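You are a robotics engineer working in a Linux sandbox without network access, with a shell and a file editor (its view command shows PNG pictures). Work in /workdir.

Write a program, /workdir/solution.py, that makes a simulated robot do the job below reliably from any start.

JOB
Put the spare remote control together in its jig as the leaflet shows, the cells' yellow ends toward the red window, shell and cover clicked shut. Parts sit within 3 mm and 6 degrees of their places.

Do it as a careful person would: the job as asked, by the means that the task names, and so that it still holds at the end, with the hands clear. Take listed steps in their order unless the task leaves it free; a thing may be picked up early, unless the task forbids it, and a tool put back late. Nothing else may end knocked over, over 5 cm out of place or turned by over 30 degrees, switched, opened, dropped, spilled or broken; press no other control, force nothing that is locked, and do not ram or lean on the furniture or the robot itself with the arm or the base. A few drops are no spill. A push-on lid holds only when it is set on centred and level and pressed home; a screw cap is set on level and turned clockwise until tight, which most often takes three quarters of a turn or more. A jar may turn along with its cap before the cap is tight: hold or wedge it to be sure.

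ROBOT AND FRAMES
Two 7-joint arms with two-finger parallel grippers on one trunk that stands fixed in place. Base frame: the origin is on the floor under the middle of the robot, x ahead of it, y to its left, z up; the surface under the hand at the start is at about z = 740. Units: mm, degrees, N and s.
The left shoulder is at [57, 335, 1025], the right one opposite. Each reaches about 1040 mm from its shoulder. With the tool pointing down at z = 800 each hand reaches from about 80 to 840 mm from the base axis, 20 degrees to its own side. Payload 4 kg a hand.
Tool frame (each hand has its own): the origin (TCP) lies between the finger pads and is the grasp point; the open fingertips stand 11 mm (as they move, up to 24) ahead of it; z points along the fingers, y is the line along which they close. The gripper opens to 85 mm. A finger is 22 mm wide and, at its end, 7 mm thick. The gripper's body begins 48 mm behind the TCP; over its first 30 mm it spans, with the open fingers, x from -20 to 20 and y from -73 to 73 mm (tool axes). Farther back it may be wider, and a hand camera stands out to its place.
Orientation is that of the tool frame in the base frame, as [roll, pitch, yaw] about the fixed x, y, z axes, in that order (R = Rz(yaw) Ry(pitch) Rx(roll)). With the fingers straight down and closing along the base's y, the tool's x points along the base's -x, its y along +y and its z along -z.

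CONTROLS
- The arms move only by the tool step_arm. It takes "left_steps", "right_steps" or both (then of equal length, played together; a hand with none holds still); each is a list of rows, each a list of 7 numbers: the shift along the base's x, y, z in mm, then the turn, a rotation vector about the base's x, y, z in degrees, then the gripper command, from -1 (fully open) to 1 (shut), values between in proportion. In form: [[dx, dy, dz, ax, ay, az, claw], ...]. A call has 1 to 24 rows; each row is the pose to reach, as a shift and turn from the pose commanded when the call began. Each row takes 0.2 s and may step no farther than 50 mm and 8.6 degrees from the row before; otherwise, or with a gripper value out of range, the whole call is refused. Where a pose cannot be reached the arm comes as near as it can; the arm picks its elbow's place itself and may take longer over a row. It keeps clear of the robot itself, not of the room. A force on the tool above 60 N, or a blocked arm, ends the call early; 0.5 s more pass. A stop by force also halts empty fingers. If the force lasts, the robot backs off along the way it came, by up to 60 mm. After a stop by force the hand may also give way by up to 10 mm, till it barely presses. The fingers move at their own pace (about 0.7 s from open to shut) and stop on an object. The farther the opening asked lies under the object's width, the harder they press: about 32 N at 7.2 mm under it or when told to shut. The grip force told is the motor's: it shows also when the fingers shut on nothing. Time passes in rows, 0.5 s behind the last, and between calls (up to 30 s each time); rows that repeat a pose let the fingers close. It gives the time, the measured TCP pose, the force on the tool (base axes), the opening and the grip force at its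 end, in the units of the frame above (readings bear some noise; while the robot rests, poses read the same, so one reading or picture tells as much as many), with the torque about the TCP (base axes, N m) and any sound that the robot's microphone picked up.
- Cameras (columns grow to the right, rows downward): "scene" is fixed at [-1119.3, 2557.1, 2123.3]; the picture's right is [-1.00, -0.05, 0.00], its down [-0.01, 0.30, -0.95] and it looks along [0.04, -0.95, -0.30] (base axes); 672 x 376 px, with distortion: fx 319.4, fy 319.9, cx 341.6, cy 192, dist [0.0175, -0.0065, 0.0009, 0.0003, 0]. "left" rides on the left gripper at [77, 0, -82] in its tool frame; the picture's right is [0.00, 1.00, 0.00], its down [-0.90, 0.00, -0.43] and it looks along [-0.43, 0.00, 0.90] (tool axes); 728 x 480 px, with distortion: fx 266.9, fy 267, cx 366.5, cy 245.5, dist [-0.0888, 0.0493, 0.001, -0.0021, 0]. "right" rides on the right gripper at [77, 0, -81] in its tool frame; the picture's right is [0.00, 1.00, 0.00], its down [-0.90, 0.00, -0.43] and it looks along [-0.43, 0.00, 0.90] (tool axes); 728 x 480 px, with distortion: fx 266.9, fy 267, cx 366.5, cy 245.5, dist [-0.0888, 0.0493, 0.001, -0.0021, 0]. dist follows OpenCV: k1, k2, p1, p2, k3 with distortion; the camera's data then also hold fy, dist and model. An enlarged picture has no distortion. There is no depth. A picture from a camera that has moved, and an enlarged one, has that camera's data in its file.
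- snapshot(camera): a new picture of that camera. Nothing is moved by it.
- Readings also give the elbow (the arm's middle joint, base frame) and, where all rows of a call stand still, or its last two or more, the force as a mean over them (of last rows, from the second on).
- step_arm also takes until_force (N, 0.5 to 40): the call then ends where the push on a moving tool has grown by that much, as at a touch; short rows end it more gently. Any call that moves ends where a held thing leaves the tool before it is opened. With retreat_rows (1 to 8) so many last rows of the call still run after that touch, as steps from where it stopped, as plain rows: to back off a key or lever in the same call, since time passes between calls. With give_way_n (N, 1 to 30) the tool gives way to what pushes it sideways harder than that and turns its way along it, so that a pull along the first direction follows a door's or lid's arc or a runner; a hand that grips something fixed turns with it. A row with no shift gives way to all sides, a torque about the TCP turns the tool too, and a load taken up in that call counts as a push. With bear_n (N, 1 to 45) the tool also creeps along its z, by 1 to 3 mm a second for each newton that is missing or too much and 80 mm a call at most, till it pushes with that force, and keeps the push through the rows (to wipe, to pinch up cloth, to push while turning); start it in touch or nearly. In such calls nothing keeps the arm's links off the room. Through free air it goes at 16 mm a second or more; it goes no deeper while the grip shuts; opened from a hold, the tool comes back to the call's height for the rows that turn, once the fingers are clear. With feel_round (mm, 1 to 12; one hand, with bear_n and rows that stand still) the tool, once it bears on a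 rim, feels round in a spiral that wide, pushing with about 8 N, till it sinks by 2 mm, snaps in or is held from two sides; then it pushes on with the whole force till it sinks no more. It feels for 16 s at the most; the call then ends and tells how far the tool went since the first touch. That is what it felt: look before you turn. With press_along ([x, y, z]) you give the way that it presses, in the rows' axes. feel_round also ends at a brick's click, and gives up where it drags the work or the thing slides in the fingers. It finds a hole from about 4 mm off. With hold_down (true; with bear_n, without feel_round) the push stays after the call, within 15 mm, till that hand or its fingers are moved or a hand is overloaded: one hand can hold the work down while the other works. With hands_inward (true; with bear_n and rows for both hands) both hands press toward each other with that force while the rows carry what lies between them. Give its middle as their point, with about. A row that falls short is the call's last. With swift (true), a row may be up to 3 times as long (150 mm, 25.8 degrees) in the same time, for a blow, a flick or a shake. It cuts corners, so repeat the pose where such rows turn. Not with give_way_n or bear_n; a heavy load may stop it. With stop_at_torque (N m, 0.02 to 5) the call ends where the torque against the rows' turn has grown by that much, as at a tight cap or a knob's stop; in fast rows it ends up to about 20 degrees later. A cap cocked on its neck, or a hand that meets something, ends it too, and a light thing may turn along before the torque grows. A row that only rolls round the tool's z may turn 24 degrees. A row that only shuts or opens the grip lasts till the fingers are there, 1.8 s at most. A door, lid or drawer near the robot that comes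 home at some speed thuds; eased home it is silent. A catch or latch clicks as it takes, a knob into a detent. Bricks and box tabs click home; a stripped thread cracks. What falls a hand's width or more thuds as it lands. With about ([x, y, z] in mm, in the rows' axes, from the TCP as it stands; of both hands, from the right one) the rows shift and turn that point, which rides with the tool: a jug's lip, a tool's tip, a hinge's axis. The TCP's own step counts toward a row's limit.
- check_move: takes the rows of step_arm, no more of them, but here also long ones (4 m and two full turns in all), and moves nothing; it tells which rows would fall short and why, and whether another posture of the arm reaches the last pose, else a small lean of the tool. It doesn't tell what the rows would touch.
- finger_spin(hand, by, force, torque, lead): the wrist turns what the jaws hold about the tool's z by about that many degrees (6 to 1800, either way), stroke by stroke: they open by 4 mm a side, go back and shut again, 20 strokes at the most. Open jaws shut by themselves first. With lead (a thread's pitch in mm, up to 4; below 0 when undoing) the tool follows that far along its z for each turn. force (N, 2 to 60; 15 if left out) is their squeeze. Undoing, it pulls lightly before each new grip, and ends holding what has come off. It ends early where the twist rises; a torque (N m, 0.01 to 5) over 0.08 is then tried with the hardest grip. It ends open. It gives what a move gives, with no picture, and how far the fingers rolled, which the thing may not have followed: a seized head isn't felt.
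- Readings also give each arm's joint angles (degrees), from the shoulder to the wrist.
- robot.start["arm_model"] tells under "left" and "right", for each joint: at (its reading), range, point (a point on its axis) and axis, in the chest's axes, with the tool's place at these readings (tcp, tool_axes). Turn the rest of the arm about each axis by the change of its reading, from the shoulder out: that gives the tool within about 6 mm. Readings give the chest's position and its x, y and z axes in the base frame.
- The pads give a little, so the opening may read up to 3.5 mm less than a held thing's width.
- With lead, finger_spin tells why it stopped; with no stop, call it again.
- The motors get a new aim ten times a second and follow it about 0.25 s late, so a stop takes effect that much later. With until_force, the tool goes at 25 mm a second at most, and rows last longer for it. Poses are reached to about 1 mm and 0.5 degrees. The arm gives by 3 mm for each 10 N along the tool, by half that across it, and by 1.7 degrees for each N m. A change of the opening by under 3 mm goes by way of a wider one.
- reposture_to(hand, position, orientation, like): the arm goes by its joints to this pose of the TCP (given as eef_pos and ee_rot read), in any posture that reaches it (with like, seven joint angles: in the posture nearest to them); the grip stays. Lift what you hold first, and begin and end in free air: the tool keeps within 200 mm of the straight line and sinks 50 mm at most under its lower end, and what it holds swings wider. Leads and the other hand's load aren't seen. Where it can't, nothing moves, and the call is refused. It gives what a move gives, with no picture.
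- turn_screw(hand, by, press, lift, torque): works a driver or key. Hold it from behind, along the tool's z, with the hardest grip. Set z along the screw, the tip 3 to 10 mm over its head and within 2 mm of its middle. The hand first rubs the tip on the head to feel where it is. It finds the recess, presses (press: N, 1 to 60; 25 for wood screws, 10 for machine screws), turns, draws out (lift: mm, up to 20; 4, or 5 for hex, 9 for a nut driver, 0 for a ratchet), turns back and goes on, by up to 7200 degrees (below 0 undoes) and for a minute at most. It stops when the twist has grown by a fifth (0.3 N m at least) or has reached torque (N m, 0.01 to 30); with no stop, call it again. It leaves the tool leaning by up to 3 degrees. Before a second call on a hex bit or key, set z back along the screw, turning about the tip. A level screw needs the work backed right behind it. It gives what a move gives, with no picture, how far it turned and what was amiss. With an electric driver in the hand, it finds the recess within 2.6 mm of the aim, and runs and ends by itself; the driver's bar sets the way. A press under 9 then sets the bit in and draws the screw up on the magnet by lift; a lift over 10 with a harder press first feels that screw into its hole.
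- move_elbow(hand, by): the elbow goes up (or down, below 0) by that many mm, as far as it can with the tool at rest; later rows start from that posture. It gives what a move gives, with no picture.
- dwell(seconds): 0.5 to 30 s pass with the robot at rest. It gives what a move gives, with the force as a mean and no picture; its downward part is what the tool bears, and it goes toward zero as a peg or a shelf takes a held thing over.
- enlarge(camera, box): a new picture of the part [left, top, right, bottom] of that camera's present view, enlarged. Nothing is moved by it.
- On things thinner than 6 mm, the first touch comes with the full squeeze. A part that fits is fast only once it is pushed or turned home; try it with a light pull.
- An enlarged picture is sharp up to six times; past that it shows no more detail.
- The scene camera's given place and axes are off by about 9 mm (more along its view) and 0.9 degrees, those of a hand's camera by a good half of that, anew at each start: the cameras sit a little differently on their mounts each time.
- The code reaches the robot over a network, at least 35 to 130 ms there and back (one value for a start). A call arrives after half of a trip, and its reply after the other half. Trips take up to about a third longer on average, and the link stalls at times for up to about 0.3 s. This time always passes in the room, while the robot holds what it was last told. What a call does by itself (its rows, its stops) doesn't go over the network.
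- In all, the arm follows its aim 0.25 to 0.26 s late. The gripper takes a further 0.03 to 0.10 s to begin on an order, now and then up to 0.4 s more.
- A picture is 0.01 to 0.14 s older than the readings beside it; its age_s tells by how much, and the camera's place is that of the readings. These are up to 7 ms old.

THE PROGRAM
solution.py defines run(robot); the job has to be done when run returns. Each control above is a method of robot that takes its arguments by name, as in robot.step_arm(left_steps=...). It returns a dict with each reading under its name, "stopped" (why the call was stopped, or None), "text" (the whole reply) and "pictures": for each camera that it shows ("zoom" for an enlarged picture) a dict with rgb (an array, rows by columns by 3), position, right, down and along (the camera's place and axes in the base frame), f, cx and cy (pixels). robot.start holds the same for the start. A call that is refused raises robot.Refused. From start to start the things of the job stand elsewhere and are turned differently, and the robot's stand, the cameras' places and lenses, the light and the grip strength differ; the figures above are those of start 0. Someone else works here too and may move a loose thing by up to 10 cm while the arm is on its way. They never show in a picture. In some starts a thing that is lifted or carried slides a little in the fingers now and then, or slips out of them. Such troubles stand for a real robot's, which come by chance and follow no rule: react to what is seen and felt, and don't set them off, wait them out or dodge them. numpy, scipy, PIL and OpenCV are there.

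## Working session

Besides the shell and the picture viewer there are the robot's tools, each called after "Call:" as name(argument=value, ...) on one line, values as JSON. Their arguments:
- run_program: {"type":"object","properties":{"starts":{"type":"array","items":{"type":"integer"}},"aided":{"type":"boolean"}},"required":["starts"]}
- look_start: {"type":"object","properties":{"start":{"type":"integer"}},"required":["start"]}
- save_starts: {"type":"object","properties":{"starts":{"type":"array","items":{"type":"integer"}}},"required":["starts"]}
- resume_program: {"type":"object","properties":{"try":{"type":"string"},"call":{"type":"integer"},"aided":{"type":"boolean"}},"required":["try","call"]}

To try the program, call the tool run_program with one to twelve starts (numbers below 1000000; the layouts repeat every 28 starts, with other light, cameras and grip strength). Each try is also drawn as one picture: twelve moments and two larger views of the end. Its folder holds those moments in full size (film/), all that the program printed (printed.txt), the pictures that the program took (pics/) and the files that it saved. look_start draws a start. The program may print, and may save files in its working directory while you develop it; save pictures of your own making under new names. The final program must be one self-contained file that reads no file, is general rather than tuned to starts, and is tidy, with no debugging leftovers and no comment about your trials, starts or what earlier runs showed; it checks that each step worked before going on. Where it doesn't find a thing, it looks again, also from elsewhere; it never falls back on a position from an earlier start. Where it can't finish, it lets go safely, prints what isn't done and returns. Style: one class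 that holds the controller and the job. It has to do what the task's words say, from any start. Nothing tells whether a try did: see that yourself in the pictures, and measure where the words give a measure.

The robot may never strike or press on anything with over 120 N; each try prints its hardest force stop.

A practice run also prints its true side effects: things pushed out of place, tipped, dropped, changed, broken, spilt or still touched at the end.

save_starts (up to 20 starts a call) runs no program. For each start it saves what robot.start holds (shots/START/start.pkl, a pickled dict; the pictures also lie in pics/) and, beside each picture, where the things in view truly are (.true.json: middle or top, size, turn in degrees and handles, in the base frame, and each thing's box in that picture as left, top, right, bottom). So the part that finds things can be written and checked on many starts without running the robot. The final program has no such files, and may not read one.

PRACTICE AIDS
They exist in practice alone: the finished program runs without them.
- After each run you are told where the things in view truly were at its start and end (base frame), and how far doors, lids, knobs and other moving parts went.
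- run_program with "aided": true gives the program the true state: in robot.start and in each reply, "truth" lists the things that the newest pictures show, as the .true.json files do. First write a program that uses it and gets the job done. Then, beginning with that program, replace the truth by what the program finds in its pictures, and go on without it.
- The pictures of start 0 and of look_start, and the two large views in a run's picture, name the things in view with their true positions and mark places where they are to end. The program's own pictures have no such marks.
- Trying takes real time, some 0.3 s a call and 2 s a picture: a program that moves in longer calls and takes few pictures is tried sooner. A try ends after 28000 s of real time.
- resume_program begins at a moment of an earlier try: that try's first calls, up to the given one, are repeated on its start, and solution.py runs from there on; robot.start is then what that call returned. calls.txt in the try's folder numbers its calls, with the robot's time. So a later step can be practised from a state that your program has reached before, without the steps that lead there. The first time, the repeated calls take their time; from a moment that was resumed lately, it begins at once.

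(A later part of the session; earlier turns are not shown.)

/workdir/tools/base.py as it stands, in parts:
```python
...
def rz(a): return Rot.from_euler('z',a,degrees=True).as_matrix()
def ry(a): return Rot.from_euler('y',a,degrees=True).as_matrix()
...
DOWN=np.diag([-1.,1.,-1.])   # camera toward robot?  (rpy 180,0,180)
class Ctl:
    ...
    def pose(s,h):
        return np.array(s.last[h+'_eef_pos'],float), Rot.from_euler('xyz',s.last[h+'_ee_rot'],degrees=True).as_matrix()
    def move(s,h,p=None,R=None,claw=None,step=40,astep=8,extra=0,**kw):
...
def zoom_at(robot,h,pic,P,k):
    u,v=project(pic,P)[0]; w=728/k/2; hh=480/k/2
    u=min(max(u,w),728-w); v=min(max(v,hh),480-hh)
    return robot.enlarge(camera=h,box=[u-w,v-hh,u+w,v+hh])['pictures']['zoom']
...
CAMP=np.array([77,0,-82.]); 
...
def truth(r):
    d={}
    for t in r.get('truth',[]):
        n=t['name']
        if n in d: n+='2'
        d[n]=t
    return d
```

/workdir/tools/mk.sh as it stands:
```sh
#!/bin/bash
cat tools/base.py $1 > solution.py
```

View /workdir/tmp/a.png

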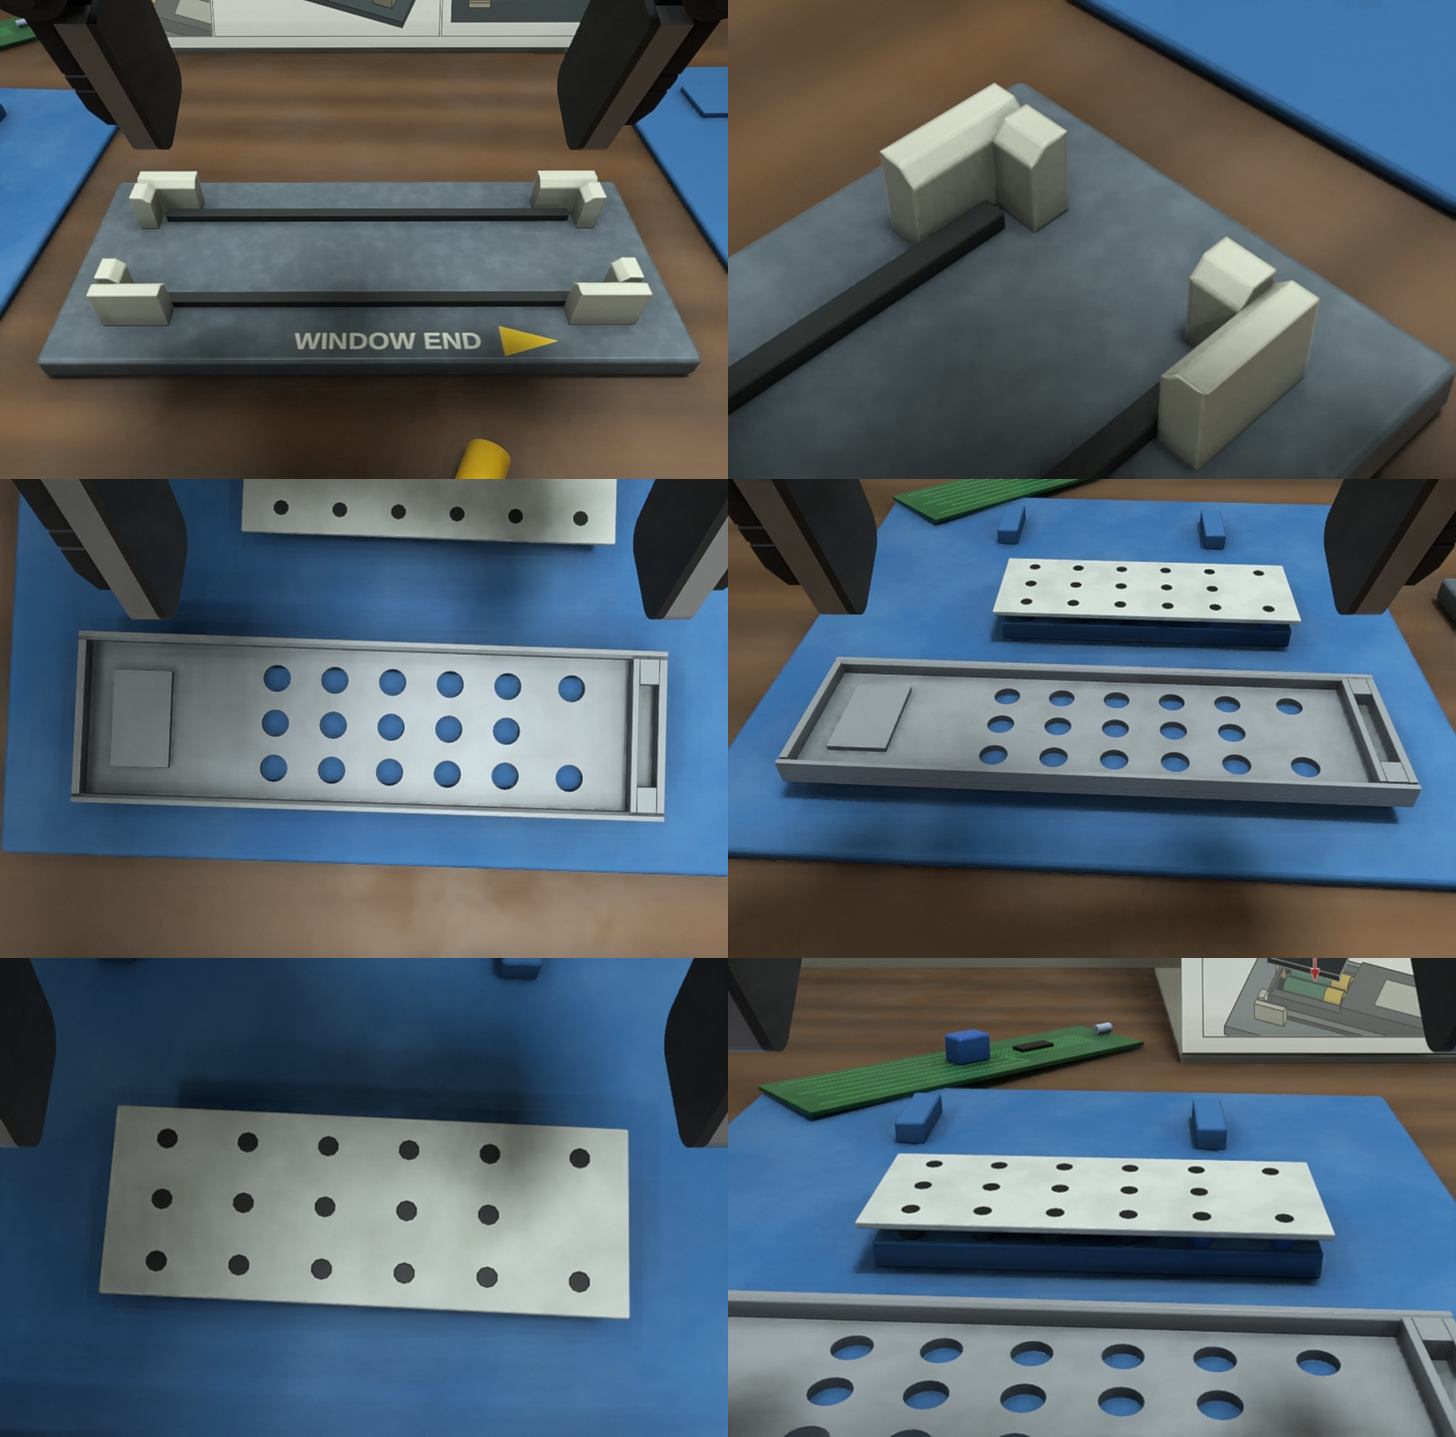

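View /workdir/tmp/b.png

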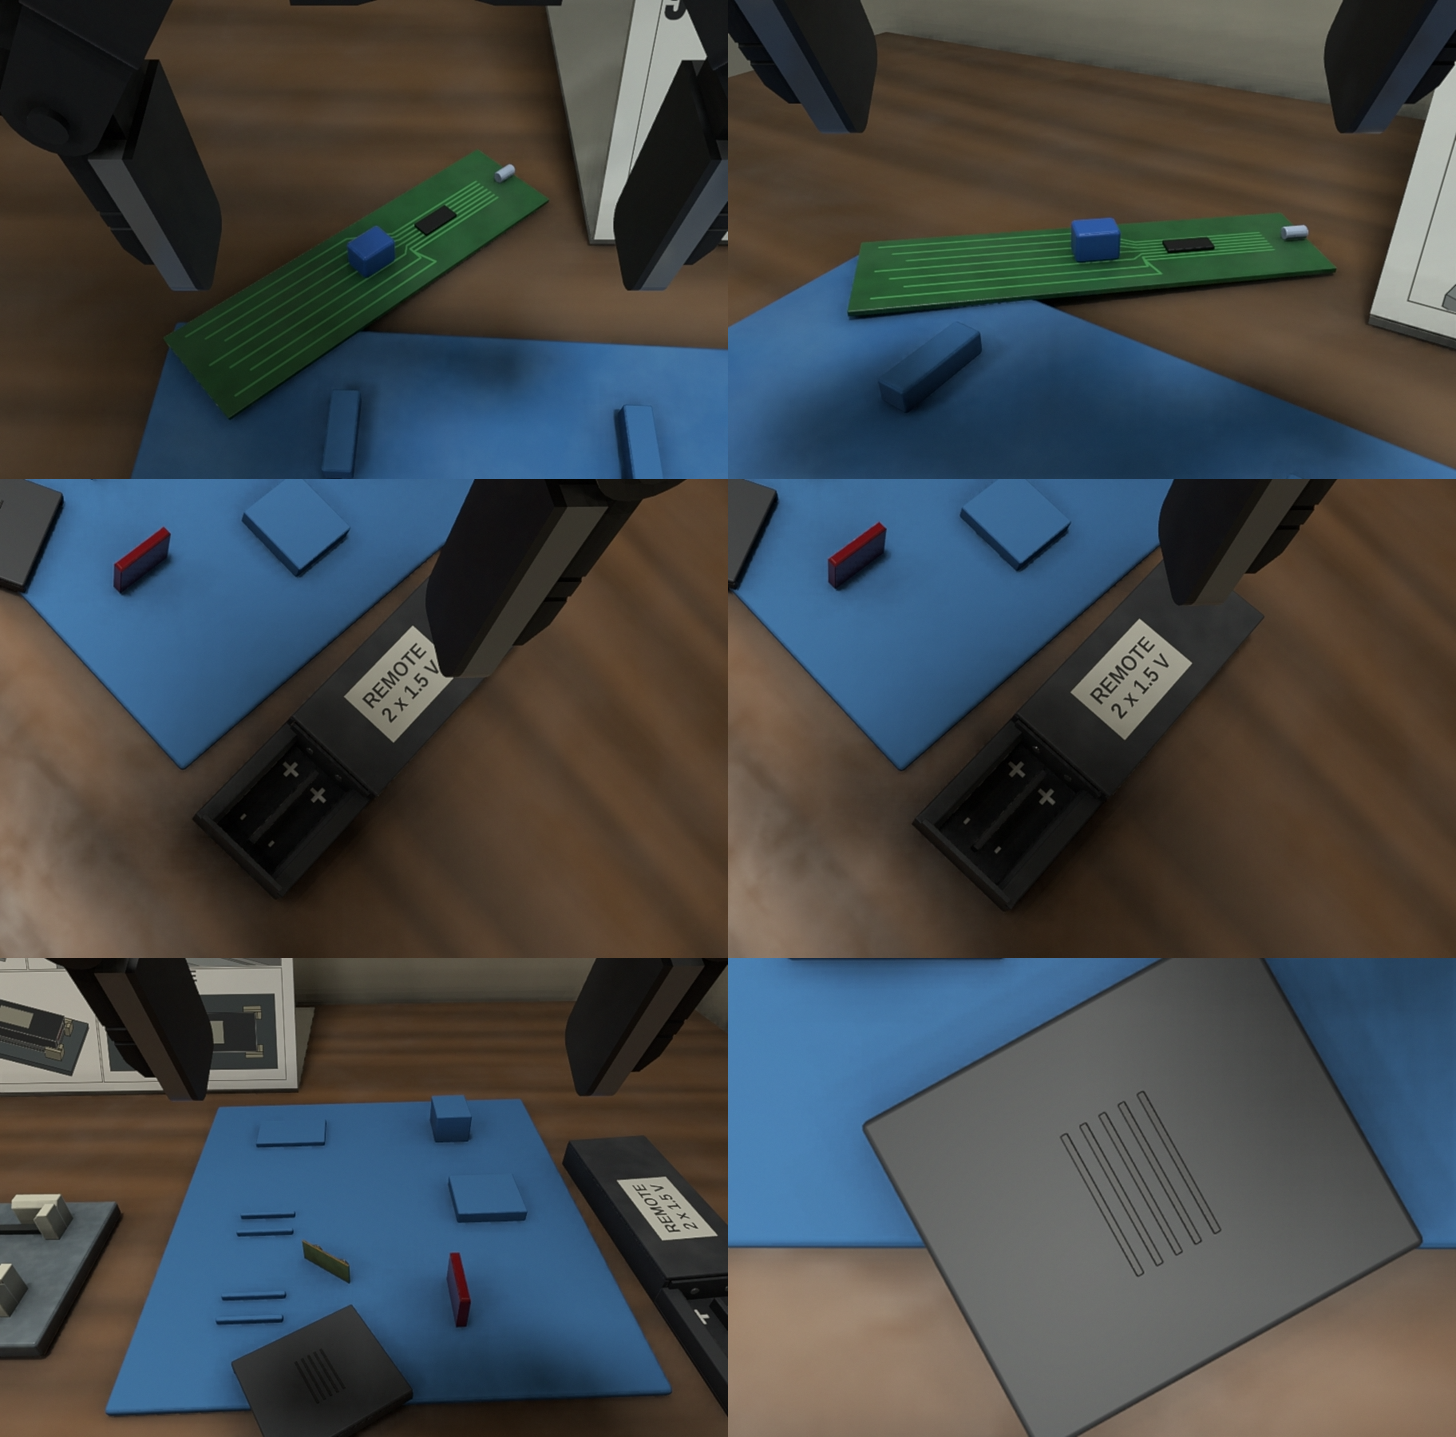

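View /workdir/tmp/c.png

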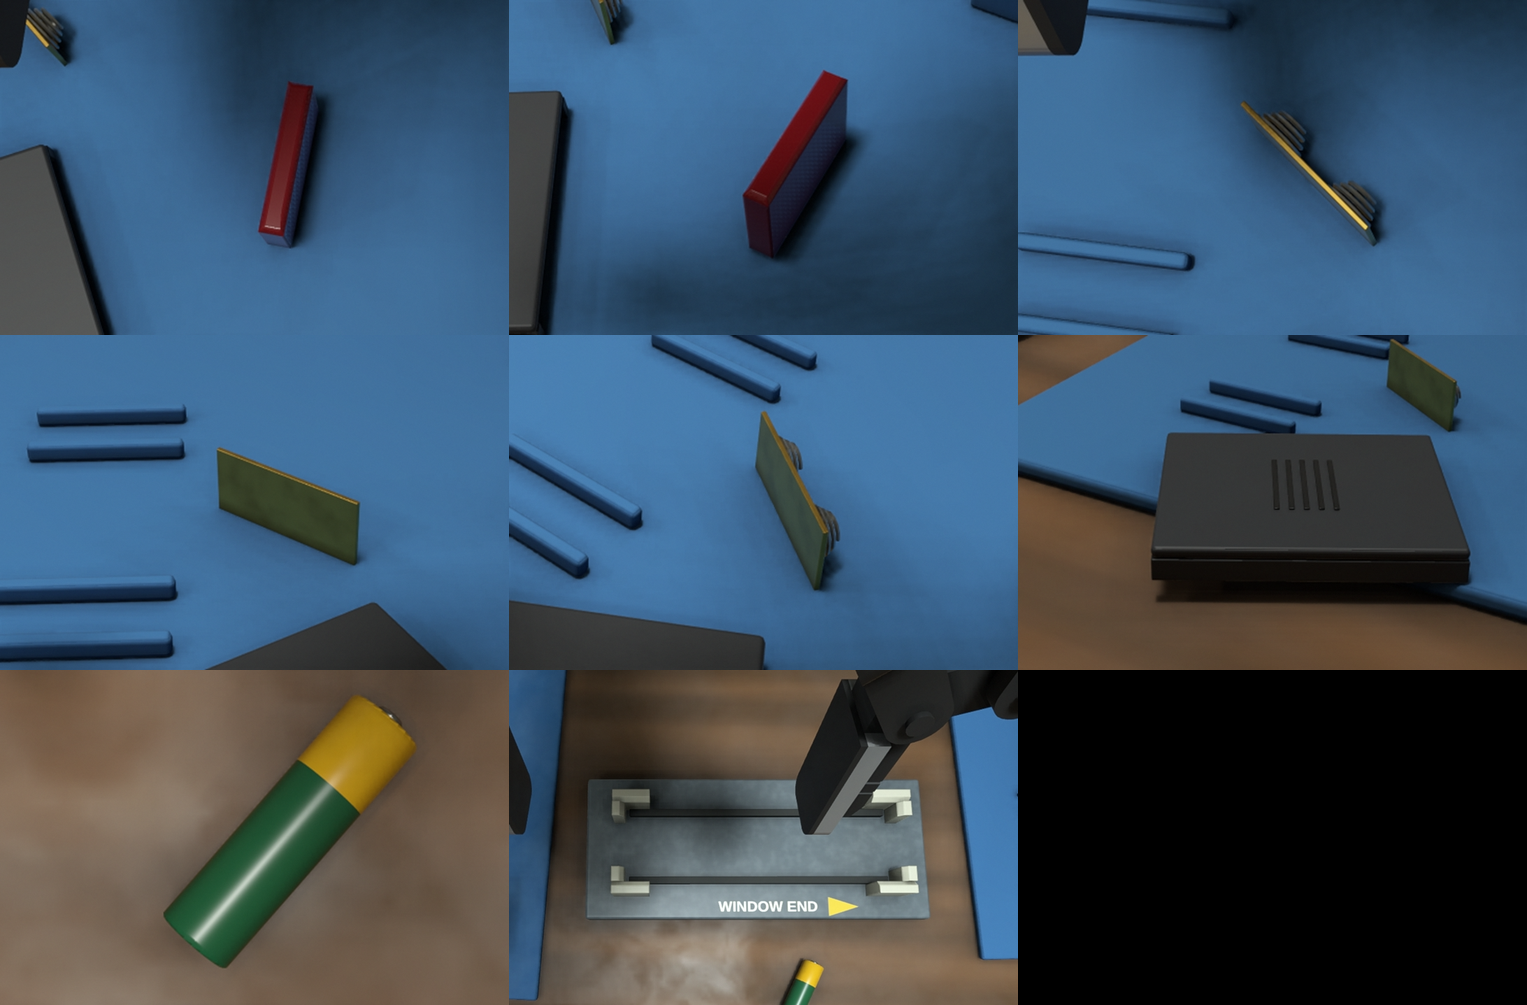

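```bash
cd /workdir && cat > tools/k1.py <<'E'
import pickle,json,numpy as np
np.set_printoptions(precision=1,suppress=True,linewidth=200)
for s in (0,1,2,12):
    d=pickle.load(open(f'shots/{s}/start.pkl','rb'))
    for h in ('left','right'):
        m=d['arm_model'][h]; P=np.array(m['point']); A=np.array(m['axis'])
        print(s,h,m['at'],'S',P[1],'|SE|',np.linalg.norm(P[3]-P[1]).round(1),'|EW|',np.linalg.norm(P[5]-P[3]).round(1),'|WT|',np.linalg.norm(m['tcp']-P[5]).round(1))
        p=d['pictures'][h]
        from scipy.spatial.transform import Rotation as Rot
        R=Rot.from_euler('xyz',d[h+'_ee_rot'],degrees=True).as_matrix()
        print('   cam',R.T@(p['position']-d[h+'_eef_pos']),(R.T@p['along']).round(3).tolist(),(R.T@p['right']).round(3).tolist(),p['f'],p['cx'],p['cy'],p['dist'].tolist(),p['rgb'].shape)
for s in range(28):
    th={}
    for c in ('scene','left','right'):
        for t in json.load(open(f'shots/{s}/pics/000_{c}.true.json'))['things']:
            th[(t['name'],tuple(t['centre']))]=t
    o=[]
    for t in th.values():
        if 'mat' in t['name'] or 'leaf' in t['name']: continue
        c=np.array(t['centre'][:2]); v=min([c-(60,330),c-(60,-330)],key=np.linalg.norm)
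        if np.linalg.norm(v)>715:
            rel=(t['yaw']-np.degrees(np.arctan2(v[1],v[0]))+90)%180-90
            o.append(f"{t['name']} {np.linalg.norm(v):.0f} rel{rel:.0f}")
    print(s,'; '.join(o))
E
python3 tools/k1.py
```

```text
0 left [-30.79, 32.39, -48.61, 85.12, 24.76, 73.67, 159.61] S [ 57.3 334.6   0. ] |SE| 420.8 |EW| 314.4 |WT| 309.5
   cam [ 77.9   0.8 -82.5] [-0.43, -0.001, 0.903] [-0.0, 1.0, 0.001] 266.9 366.5 245.5 [-0.0888, 0.0493, 0.001, -0.0021, 0.0] (480, 728, 3)
0 right [8.73, 34.83, -31.42, 70.19, 17.65, 79.49, 141.35] S [  60.8 -335.3    0. ] |SE| 420.8 |EW| 314.5 |WT| 309.5
   cam [ 77.   -1.1 -80.2] [-0.43, -0.0, 0.903] [-0.001, 1.0, -0.0] 266.9 366.5 245.5 [-0.0888, 0.0493, 0.001, -0.0021, 0.0] (480, 728, 3)
1 left [-23.82, 20.36, -47.03, 81.19, 14.81, 84.79, 157.28] S [ 57.8 334.9   0. ] |SE| 420.8 |EW| 314.4 |WT| 309.5
   cam [ 77.4  -0.4 -82. ] [-0.431, -0.001, 0.902] [-0.001, 1.0, 0.001] 266.9 366.5 245.5 [-0.0888, 0.0493, 0.001, -0.0021, 0.0] (480, 728, 3)
1 right [7.0, 22.62, -32.94, 84.29, 12.41, 76.72, 139.22] S [  60.7 -335.3    0. ] |SE| 420.8 |EW| 314.3 |WT| 309.5
   cam [ 76.2   0.1 -80.9] [-0.431, -0.001, 0.902] [-0.001, 1.0, 0.001] 266.9 366.5 245.5 [-0.0888, 0.0493, 0.001, -0.0021, 0.0] (480, 728, 3)
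2 left [-7.5, 26.92, -36.52, 83.3, 16.19, 75.07, 149.79] S [ 59.3 335.3   0. ] |SE| 420.8 |EW| 314.4 |WT| 309.5
   cam [ 78.1   0.4 -82.4] [-0.43, 0.002, 0.903] [0.001, 1.0, -0.001] 266.9 366.5 245.5 [-0.0888, 0.0493, 0.001, -0.0021, 0.0] (480, 728, 3)
2 right [-34.09, 32.48, -65.97, 84.13, 29.69, 82.37, 147.65] S [  57.  -334.5    0. ] |SE| 420.8 |EW| 314.5 |WT| 309.5
   cam [ 76.5  -0.8 -80.5] [-0.43, 0.002, 0.903] [0.001, 1.0, -0.002] 266.9 366.5 245.5 [-0.0888, 0.0493, 0.001, -0.0021, 0.0] (480, 728, 3)
12 left [-51.87, 5.38, -1.5, 95.15, 0.14, 79.47, -129.64] S [ 55.8 333.3   0. ] |SE| 420.7 |EW| 314.5 |WT| 309.5
   cam [ 76.1   0.3 -82. ] [-0.431, 0.001, 0.902] [0.001, 1.0, -0.0] 266.9 366.5 245.5 [-0.0888, 0.0493, 0.001, -0.0021, 0.0] (480, 728, 3)
12 right [12.56, 20.88, -25.62, 78.69, 8.95, 82.42, 142.1] S [  61.2 -335.2    0. ] |SE| 420.8 |EW| 314.4 |WT| 309.5
   cam [ 77.9   0.2 -80.8] [-0.431, 0.0, 0.902] [0.001, 1.0, -0.0] 266.9 366.5 245.5 [-0.0888, 0.0493, 0.001, -0.0021, 0.0] (480, 728, 3)
0 green circuit board 809 rel-54
1 
2 green circuit board 725 rel2; back shell 738 rel13; battery cell 745 rel-74
3 green circuit board 728 rel47; back shell 762 rel-42
4 green circuit board 810 rel89; back shell 826 rel78
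5 back shell 832 rel-10; battery cell 818 rel82
6 green circuit board 757 rel27
7 green circuit board 719 rel90
8 green circuit board 734 rel-71
9 back shell 724 rel-3
10 back shell 755 rel79
11 green circuit board 731 rel-87; battery cell 812 rel79
12 green circuit board 813 rel11; back shell 852 rel-72
13 battery cell 726 rel40
14 green circuit board 722 rel-11; battery cell 715 rel-84; battery cover 721 rel-46
15 back shell 719 rel-50
16 spring contact 719 rel-53; battery cover 721 rel-10
17 green circuit board 720 rel-71; battery cover 742 rel80
18 green circuit board 752 rel-41; back shell 745 rel-54
19 battery cover 826 rel72
20 green circuit board 780 rel0; back shell 800 rel68
21 green circuit board 769 rel69; back shell 732 rel-6; battery cell 728 rel12; remote jig 726 rel-67
22 green circuit board 729 rel-71; battery cover 860 rel-60
23 back shell 761 rel-64; battery cell 747 rel-26
24 
25 green circuit board 723 rel-12; back shell 757 rel-62
26 battery cell 809 rel-64
27 green circuit board 718 rel65; spring contact 836 rel-57
```

```bash
cd /workdir && cat >> tools/base.py <<'E'

def fk(m,q):
    R=np.eye(3); t=np.zeros(3); pts=[]; axs=[]
    for i in range(7):
        a=np.array(m['axis'][i]); a/=np.linalg.norm(a); p=np.array(m['point'][i])
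        pts.append(R@p+t); axs.append(R@a)
        Q=cv2.Rodrigues(a*np.radians(q[i]-m['at'][i]))[0]
        t=t+R@(p-Q@p); R=R@Q
    return R@m['tcp']+t, R@np.array(m['tool_axes']).T, np.array(pts), np.array(axs)
def ik(m,chest,p,R,q3=0.):
    p=np.array(p)-chest
    P=np.array(m['point']); 
    a=np.linalg.norm(P[3]-P[1]); b=np.linalg.norm(P[5]-P[3]); c=np.linalg.norm(m['tcp']-P[5])
    W=p-c*R[:,2]-np.array([P[0,0],P[0,1],P[1,2]]); d=np.linalg.norm(W)
    if d>a+b-2: return None
    q4=180-np.degrees(np.arccos((a*a+b*b-d*d)/(2*a*b)))
    q2=np.degrees(np.arccos(W[2]/d)-np.arccos((a*a+d*d-b*b)/(2*a*d)))
    q=np.array([np.degrees(np.arctan2(W[1],W[0]))*np.sign(m['axis'][0][2]),q2,q3,q4,0,max(170-q2-q4,25),0.])
    _,R0,_,ax=fk(m,q)
    q[6]=np.degrees(np.arctan2(ax[6]@np.cross(R0[:,0],R[:,0]),R0[:,0]@R[:,0]))
    free=[0,1,3,4,5,6]
    for it in range(40):
        t,R0,pts,ax=fk(m,q)
        e=np.r_[p-t,300*cv2.Rodrigues(R@R0.T)[0].ravel()]
        if np.linalg.norm(e)<0.5:
            q[6]=(q[6]+180)%360-180
            return q
        J=np.hstack([np.cross(ax,t-pts),300*ax]).T[:,free]
        dq=np.degrees(np.linalg.solve(J.T@J+25*np.eye(6),J.T@e))
        q[free]+=dq*min(1,25/np.abs(dq).max())
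    return None
E
cat > tmp/e1.py <<'E'
def run(robot):
    np.set_printoptions(precision=2,suppress=True,linewidth=200)
    c=Ctl(robot); M=robot.start['arm_model']; ch=np.array(robot.start['chest position'])
    def rep(h,tag,p,R):
        r=c.last; q=r[h+'_joint angles']; pm,Rm=c.pose(h)
        print(tag,'err',pm-p,Rot.from_matrix(Rm@R.T).as_rotvec(degrees=True),'q',q,'fkerr',fk(M[h],q)[0]+ch-pm,'t',r['time_s'])
    for h,sg in (('left',1),('right',-1)):
        p=np.array([550,sg*300,950.]); R=rz(90)@DOWN
        q=ik(M[h],ch,p,R); print('ik',q)
        c.last=robot.reposture_to(hand=h,position=p.tolist(),orientation=Rot.from_matrix(R).as_euler('xyz',degrees=True).tolist(),like=q.tolist()); rep(h,'repost',p,R)
        for p,R in [((750,sg*300,830),rz(90)@DOWN),((650,0,830),rz(-90)@DOWN if 0 else rz(180)@DOWN),((650,0,830),rz(-90)@DOWN),((450,sg*400,830),rz(-90)@DOWN),((850,sg*300,850),ry(-25)@rz(-90)@DOWN),((600,sg*100,830),rz(-90)@DOWN)]:
            p=np.array(p,float)
            print('ik',ik(M[h],ch,p,R))
            c.move(h,p,R); rep(h,'m1',p,R)
            c.last=robot.dwell(seconds=1); rep(h,'dw',p,R)
            c.move(h,p,R); rep(h,'m2',p,R)
            c.move(h,p,R); rep(h,'m3',p,R)
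            pic=robot.snapshot(camera=h)['pictures'][h]; pm,Rm=c.pose(h); print('   cam',Rm.T@(pic['position']-pm),(Rm.T@pic['along']*100))
        for k in range(4):
            p=p+[0.3,0.3,-0.3]; c.move(h,p,R); rep(h,'small',p,R)
        c.move(h,(350,sg*500,1000))
E
tools/mk.sh tmp/e1.py
```

```text
(no output)
```

Call:
run_program(starts=[1])

```text
start 1: the program ran to its end; ended at 104 s after 72 calls; force stops 0; side effects: none; picture: runs/006_start1/film.png
truly, at the start (base frame, mm): front shell middle [540.0, 330.0, 757.0], turned -90.0 degrees; rubber keypad middle [620.0, 314.0, 757.0], turned -90.0 degrees; green circuit board middle [760.0, 391.0, 751.0], turned -60.0 degrees; red window middle [545.0, -265.0, 755.0], turned -90.0 degrees; spring contact middle [503.0, -132.0, 752.0], turned -109.0 degrees; back shell middle [741.0, -305.0, 755.0], turned 65.0 degrees; battery cell middle [437.0, -21.0, 747.0], turned 104.0 degrees; battery cell middle [714.0, -51.0, 747.0], turned 17.0 degrees; battery cover middle [569.0, -119.0, 749.0], turned 83.0 degrees; remote jig middle [580.0, 50.0, 755.0], turned -90.0 degrees; battery mat middle [620.0, -230.0, 753.0], turned -90.0 degrees; keypad mat middle [620.0, 330.0, 746.0], turned -90.0 degrees
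truly, at the end (base frame, mm): front shell middle [540.0, 330.0, 757.0], turned -90.0 degrees; rubber keypad middle [620.0, 314.0, 757.0], turned -90.0 degrees; green circuit board middle [760.0, 391.0, 751.0], turned -60.0 degrees; red window middle [545.0, -265.0, 755.0], turned -90.0 degrees; spring contact middle [503.0, -132.0, 752.0], turned -109.0 degrees; back shell middle [741.0, -305.0, 755.0], turned 65.0 degrees; battery cell middle [437.0, -21.0, 747.0], turned 104.0 degrees; battery cell middle [714.0, -51.0, 747.0], turned 17.0 degrees; battery cover middle [569.0, -119.0, 749.0], turned 83.0 degrees; keypad mat middle [620.0, 330.0, 746.0], turned -90.0 degrees
 [-0.4 -0.3  0.6] [0.2 0.3 0. ] q [20.5, 65.2, -29.1, 41.5, 26.5, 77.9, 50.4] fkerr [0.3  0.29 0.58] t 77.2
m3 err [ 0.4  1.1 -0.2] [-0.3 -0.2  0. ] q [20.9, 65.2, -28.7, 41.6, 26.9, 77.6, 49.9] fkerr [ 0.58 -0.59  0.19] t 78.1
   cam [ 76.68   0.98 -80.6 ] [-43.12   0.04  90.23]
ik [-10.36  29.57   0.   113.58   0.    36.84 100.36]
m1 err [ 0.1 -0.4 -1.1] [ 0.  -0.   0.2] q [-34.3, 34.7, -34.0, 112.7, 28.9, 41.2, 72.9] fkerr [-0.35 -0.5   0.08] t 81.9
dw err [ 0.  -0.5 -1.1] [ 0.  -0.   0.2] q [-34.3, 34.7, -34.0, 112.7, 28.9, 41.2, 72.9] fkerr [-0.25 -0.4   0.08] t 83.4
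m2 err [-0.9 -0.8  0. ] [0.1 0.  0.1] q [-34.5, 34.5, -34.2, 112.8, 28.7, 41.2, 73.0] fkerr [0.22 0.48 0.27] t 84.9
m3 err [ 0.1  0.7 -0.1] [-0.  -0.  -0.3] q [-34.1, 34.5, -34.0, 112.7, 28.6, 41.3, 72.4] fkerr [-0.37  0.24  0.35] t 85.7
   cam [ 76.8   0.7 -81. ] [-43.05   0.05  90.26]
ik [ 2.5  59.85  0.   49.84  1.48 45.33 86.71]
m1 err [ 0.  -0.6  0.7] [ 0.1  0.1 -0.1] q [-7.1, 62.8, -27.9, 48.9, 33.7, 49.1, 71.5] fkerr [-0.25  0.4  -0.58] t 88.7
dw err [ 0.  -0.8  0.9] [ 0.1 -0.  -0.1] q [-7.2, 62.7, -27.9, 49.0, 33.7, 48.9, 71.5] fkerr [ 0.39 -0.23  0.34] t 90.2
m2 err [ 0.9  0.6 -0.7] [ 0.1 -0.  -0. ] q [-7.0, 62.9, -27.8, 48.7, 33.7, 49.0, 71.5] fkerr [ 0.24 -0.59  0.82] t 91.0
m3 err [-0.9 -0.8  0.6] [ 0.1 -0.  -0.1] q [-7.2, 62.6, -27.8, 49.3, 33.7, 48.8, 71.4] fkerr [ 0.12 -0.29 -0.04] t 91.8
   cam [ 76.77   0.43 -80.75] [-42.99   0.11  90.29]
ik [22.95 48.97  0.   72.   -0.   59.02 67.06]
m1 err [ 0.2  0.7 -0.2] [-0.3 -0.2  0.2] q [8.7, 52.9, -30.0, 71.1, 27.1, 62.8, 49.1] fkerr [ 0.09 -0.11  0.64] t 94.2
dw err [ 0.2  0.8 -0.1] [-0.2 -0.   0.2] q [8.6, 53.0, -30.1, 71.0, 27.0, 62.9, 49.3] fkerr [-0.1  -0.17  0.2 ] t 95.7
m2 err [ 0.3 -0.4  0.1] [0.3 0.  0.2] q [8.0, 52.9, -30.4, 71.3, 26.8, 62.5, 49.6] fkerr [ 0.37 -0.51  0.37] t 96.5
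m3 err [0.1 0.6 0.2] [-0.2 -0.1  0.2] q [8.6, 53.0, -30.1, 71.0, 27.0, 62.9, 49.3] fkerr [ 0.    0.03 -0.1 ] t 97.3
   cam [ 77.22   0.71 -80.77] [-43.14  -0.05  90.22]
small err [-0.2  0.6 -0.3] [-0.3  0.5 -0.3] q [8.6, 53.4, -30.1, 70.3, 26.7, 63.6, 49.2] fkerr [ 0.22 -0.52 -0.21] t 98.1
small err [ 0.5  0.  -0.2] [0.3 0.  0.2] q [8.2, 53.1, -30.4, 71.0, 26.8, 62.6, 49.6] fkerr [-0.    0.49  0.59] t 98.9
small err [ 0.2 -0.3  0.3] [0.3 0.  0.2] q [8.2, 53.1, -30.4, 71.0, 26.8, 62.6, 49.6] fkerr [-0.    0.49  0.39] t 99.6
small err [-0.1 -0.2 -0.5] [-0.2  0.  -0.3] q [8.7, 53.2, -29.9, 70.8, 26.9, 62.9, 48.9] fkerr [-0.26 -0.46  0.24] t 100.5
```

```bash
cd /workdir; head -48 runs/006_start1/printed.txt | cut -c1-170
```

```text
ik [ 3.34 29.29  0.   85.66  0.   65.05 86.67]
repost err [-0.1  0.5 -0.1] [0.2 0.2 0.1] q [2.9, 29.4, -0.8, 85.5, 0.6, 65.3, 86.0] fkerr [-0.31 -0.23  0.05] t 4.3
ik [ 2.37 65.32  0.   35.93 -0.   78.75 87.64]
m1 err [ 0.2 -1.3  0.4] [-0.2  0.   0. ] q [2.2, 65.4, -0.8, 35.8, 0.5, 78.8, 87.4] fkerr [-0.04 -0.44 -0.5 ] t 6.1
dw err [ 0.  -1.3 -0.1] [-0.2 -0.2  0. ] q [2.2, 65.1, -0.8, 36.4, 0.5, 78.3, 87.4] fkerr [-0.01 -0.47  0.39] t 7.7
m2 err [1.  1.1 0.1] [-0.2 -0.2  0. ] q [2.0, 65.3, -0.8, 36.0, 0.5, 78.5, 87.6] fkerr [-0.07 -0.47 -0.06] t 8.4
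m3 err [-0.6 -0.4  0.2] [0.3 0.3 0. ] q [2.4, 65.6, -0.6, 35.2, 0.8, 79.5, 87.2] fkerr [ 0.22 -0.48  0.48] t 9.2
   cam [ 77.47   0.63 -82.3 ] [-42.9    0.03  90.33]
ik [ 29.1   62.25   0.    42.79  -0.    74.96 -29.09]
m1 err [0.1 0.7 0.5] [ 0.   0.1 -0.1] q [34.6, 62.5, 17.5, 43.2, -15.9, 76.1, -22.2] fkerr [-0.24  0.26 -0.21] t 12.3
dw err [0.2 1.  0.8] [ 0.  -0.  -0.2] q [34.6, 62.4, 17.4, 43.2, -15.9, 76.0, -22.1] fkerr [-0.01 -1.16  0.59] t 13.9
m2 err [ 0.   0.  -0.7] [ 0.1  0.1 -0.2] q [34.6, 62.6, 17.4, 43.1, -15.9, 76.1, -22.2] fkerr [-0.34  0.01  0.25] t 14.6
m3 err [-0.1 -1.  -0.8] [0.1 0.1 0.3] q [34.7, 62.7, 17.5, 42.9, -16.0, 76.2, -22.8] fkerr [-0.3  -0.22  0.28] t 15.4
   cam [ 76.25   0.66 -82.23] [-42.9    0.08  90.33]
ik [  29.1    62.25    0.     42.79   -0.     74.96 -119.09]
m1 err [ 0.2 -0.1  0.9] [ 0.3 -0.3  0.3] q [40.0, 64.0, 34.3, 43.9, -30.7, 78.3, -106.9] fkerr [-0.19 -0.17  0.2 ] t 18.4
dw err [0.1 0.1 0.4] [ 0.4 -0.3  0.1] q [39.9, 64.0, 34.2, 43.9, -30.7, 78.3, -106.7] fkerr [ 0.03 -0.02  0.52] t 20.0
m2 err [0.3 0.3 0.4] [-0.2  0.2  0.2] q [39.4, 64.1, 33.9, 43.5, -31.0, 78.7, -106.5] fkerr [0.32 0.27 0.68] t 20.7
m3 err [ 0.2 -0.7  0.2] [-0.2  0.2 -0.4] q [39.4, 64.2, 33.8, 43.3, -30.9, 78.8, -106.1] fkerr [0.22 0.51 0.47] t 21.5
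   cam [ 76.41  -0.92 -82.26] [-43.03   0.07  90.27]
ik [-10.38  29.58   0.   113.58  -0.    36.85 -79.61]
m1 err [-1.9 -1.4  1.3] [ 0.  -0.4  0.1] q [14.0, 31.8, 34.0, 115.2, -27.1, 40.5, -53.2] fkerr [-0.23  0.16  0.17] t 24.7
dw err [-1.7 -1.7  1. ] [ 0.1 -0.3  0.1] q [14.2, 31.9, 34.1, 115.2, -27.0, 40.5, -53.4] fkerr [-0.77  0.22 -0.02] t 26.2
m2 err [0.2 0.7 0. ] [0.1 0.2 0.1] q [13.8, 32.5, 34.1, 114.2, -26.8, 41.3, -53.4] fkerr [0.39 0.62 0.41] t 27.0
m3 err [ 0.1  0.4 -1.1] [0.1 0.2 0.1] q [13.8, 32.6, 34.0, 114.3, -27.0, 41.2, -53.3] fkerr [ 0.12 -0.15  0.42] t 27.8
   cam [ 76.44  -0.95 -82.06] [-43.09   0.03  90.24]
ik [  2.49  59.85   0.    49.85   1.47  45.33 -93.27]
m1 err [ 0.5  2.6 -1.3] [ 0.1 -0.  -0.1] q [13.6, 61.8, 31.7, 50.6, -35.0, 49.3, -75.5] fkerr [0.19 0.52 1.19] t 30.6
dw err [ 0.6  2.  -0.9] [ 0.1 -0.3 -0.1] q [13.7, 61.6, 31.5, 51.1, -35.2, 48.8, -75.2] fkerr [-0.1  -0.75  0.91] t 32.1
m2 err [-0.3  0.   0.3] [ 0.1 -0.3 -0.1] q [14.0, 61.5, 31.6, 51.3, -35.1, 48.7, -75.4] fkerr [ 0.18 -0.88  0.14] t 33.7
m3 err [-0.4 -0.8  0.1] [ 0.   0.3 -0.1] q [13.8, 61.8, 31.8, 50.3, -34.9, 49.9, -75.9] fkerr [-0.01  0.71  0.64] t 34.4
   cam [ 76.04  -0.47 -82.33] [-43.06   0.12  90.26]
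ik [  22.94   48.97    0.     72.03   -0.     59.01 -112.92]
m1 err [ 1.8 -0.5 -0.1] [-0.2 -0.1  0.3] q [39.9, 52.1, 34.5, 72.7, -30.0, 63.8, -93.1] fkerr [ 0.43 -0.06  0.77] t 37.4
dw err [ 1.8 -0.7  0.1] [-0.2 -0.1  0.3] q [39.9, 52.1, 34.5, 72.7, -30.0, 63.8, -93.1] fkerr [0.43 0.14 0.57] t 39.0
m2 err [-0.4  0.   0. ] [ 0.3 -0.1 -0.2] q [40.3, 52.0, 34.6, 73.0, -29.6, 63.8, -92.9] fkerr [-0.15 -0.56  0.58] t 40.5
m3 err [-0.4 -0.7  0.2] [-0.1  0.2 -0. ] q [40.0, 52.0, 34.4, 72.8, -29.8, 64.1, -93.0] fkerr [-0.16 -0.32  0.8 ] t 41.4
   cam [ 76.96  -0.49 -82.23] [-43.02   0.13  90.27]
small err [-0.4  1.2  0.6] [-0.1  0.2 -0. ] q [39.8, 52.0, 34.4, 72.9, -29.8, 64.1, -92.8] fkerr [-0.32 -0.21  0.27] t 42.2
small err [ 0.2 -0.3 -0. ] [ 0.  -0.3 -0. ] q [40.1, 52.0, 34.5, 73.3, -29.9, 63.3, -92.9] fkerr [-0.33 -0.06 -0.31] t 43.0
small err [0.  0.6 0.2] [-0.1  0.2 -0. ] q [39.7, 52.2, 34.4, 72.8, -29.9, 64.0, -92.8] fkerr [-0.27  0.23 -0.26] t 43.8
small err [-0.3  0.3 -0.8] [-0.1  0.2 -0. ] q [39.7, 52.2, 34.3, 72.8, -29.9, 63.9, -92.8] fkerr [-0.16 -0.57  0.82] t 44.5
ik [  3.37  29.28   0.    85.66   0.    65.06 -93.36]
repost err [-0.5  0.2 -0.1] [-0.   0.1  0. ] q [4.6, 29.3, 2.0, 85.6, -1.1, 65.2, -92.4] fkerr [ 0.58 -0.43  0.11] t 60.8
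ik [  2.39  65.3    0.    35.95  -0.    78.74 -92.38]
m1 err [ 1.2 -1.   1.5] [0. 0. 0.] q [3.3, 65.5, 3.9, 35.3, -3.6, 79.4, -91.0] fkerr [-0.51 -0.44 -0.8 ] t 62.6
dw err [ 0.8 -0.6  1.2] [ 0.  -0.1  0.1] q [3.4, 65.2, 3.8, 35.9, -3.6, 78.9, -91.0] fkerr [-0.35  0.97 -0.11] t 64.2
m2 err [ 0.2 -0.4  0.2] [ 0.  -0.2  0.1] q [3.4, 65.0, 3.8, 36.4, -3.6, 78.5, -91.0] fkerr [-0.13  0.59  0.62] t 65.0
```

```bash
cd /workdir && cat >> tools/base.py <<'E'
def cam_of(c,h,mount):
    p,R=c.pose(h); m=mount[h]
    return dict(m,position=p+R@m['position'],right=R@m['right'],down=R@m['down'],along=R@m['along'])
def mounts(start):
    out={}
    for h in ('left','right'):
        pic=start['pictures'][h]; p=np.array(start[h+'_eef_pos']); R=Rot.from_euler('xyz',start[h+'_ee_rot'],degrees=True).as_matrix()
        out[h]=dict(pic,rgb=None,position=R.T@(pic['position']-p),right=R.T@pic['right'],down=R.T@pic['down'],along=R.T@pic['along'])
    return out
def shoot(c,h,mount,P,k,name):
    pic=zoom_at(c.robot,h,cam_of(c,h,mount),P,k)
    pic['tool']=c.pose(h); pic['q']=c.last[h+'_joint angles']; pic['gap']=c.last[h+'_finger_gap']; pic['hand']=h
    pickle.dump(pic,open(name+'.pkl','wb')); return pic
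def view_pose(P,dist,az,el,roll=0):
    al=rz(az)@np.array([np.sin(np.radians(el)),0,-np.cos(np.radians(el))])
    R=Rot.from_rotvec(al*roll,degrees=True).as_matrix()@rz(az)@ry(-(el-25.5))@DOWN
    return np.array(P)-al*dist-R@CAMP,R
def repost(c,h,p,R):
    M=c.robot.start['arm_model']; q=ik(M[h],np.array(c.robot.start['chest position']),p,R)
    if q is None: print('no ik',p); return False
    q[6]=np.clip(q[6],-174,174)
    try: c.last=c.robot.reposture_to(hand=h,position=list(map(float,p)),orientation=Rot.from_matrix(R).as_euler('xyz',degrees=True).tolist(),like=q.tolist())
    except c.robot.Refused as e: print('refused',e); return False
    return True
E
cat > tmp/e1.py <<'E'
def run(robot):
    np.set_printoptions(precision=2,suppress=True,linewidth=200)
    t0=time.time(); print('wall',t0%10000)
    c=Ctl(robot); mt=mounts(robot.start); T=truth(robot.start)
    h='left'
    K=np.array(T['rubber keypad']['centre'])+[0,0,3]
    for i,(d,az,el,roll) in enumerate([(200,50,25,0),(200,100,25,0),(200,180,15,0),(200,-100,25,0),(200,-50,40,0),(300,-60,10,0),(180,-90,25,0)]):
        p,R=view_pose(K,d,az,el,roll)
        t1=time.time(); ok=repost(c,h,p,R); t2=time.time()
        if ok: shoot(c,h,mt,K,3,f'kp{i}')
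        print(i,ok,c.last['time_s'],'move %.1f pic %.1f'%(t2-t1,time.time()-t2))
    cmd=np.zeros(3)
    for i in range(14):
        d=[0.3,0,0] if i<5 else [-0.3,0,0] if i<10 else [0,0.4,-0.3]
        cmd+=d; t1=time.time()
        c.last=robot.step_arm(left_steps=[[*d,0,0,0,-1]]); t2=time.time()
        pic=shoot(c,h,mt,K,3,f'sm{i}')
        print(cmd,c.pose(h)[0]-p,pic['position'],c.last['time_s'],'move %.1f pic %.1f'%(t2-t1,time.time()-t2))
    print('wall',time.time()%10000,time.time()-t0)
E
tools/mk.sh tmp/e1.py; python3 -c "import time;print(time.time()%10000)"
```

```text
9432.587867975235
```

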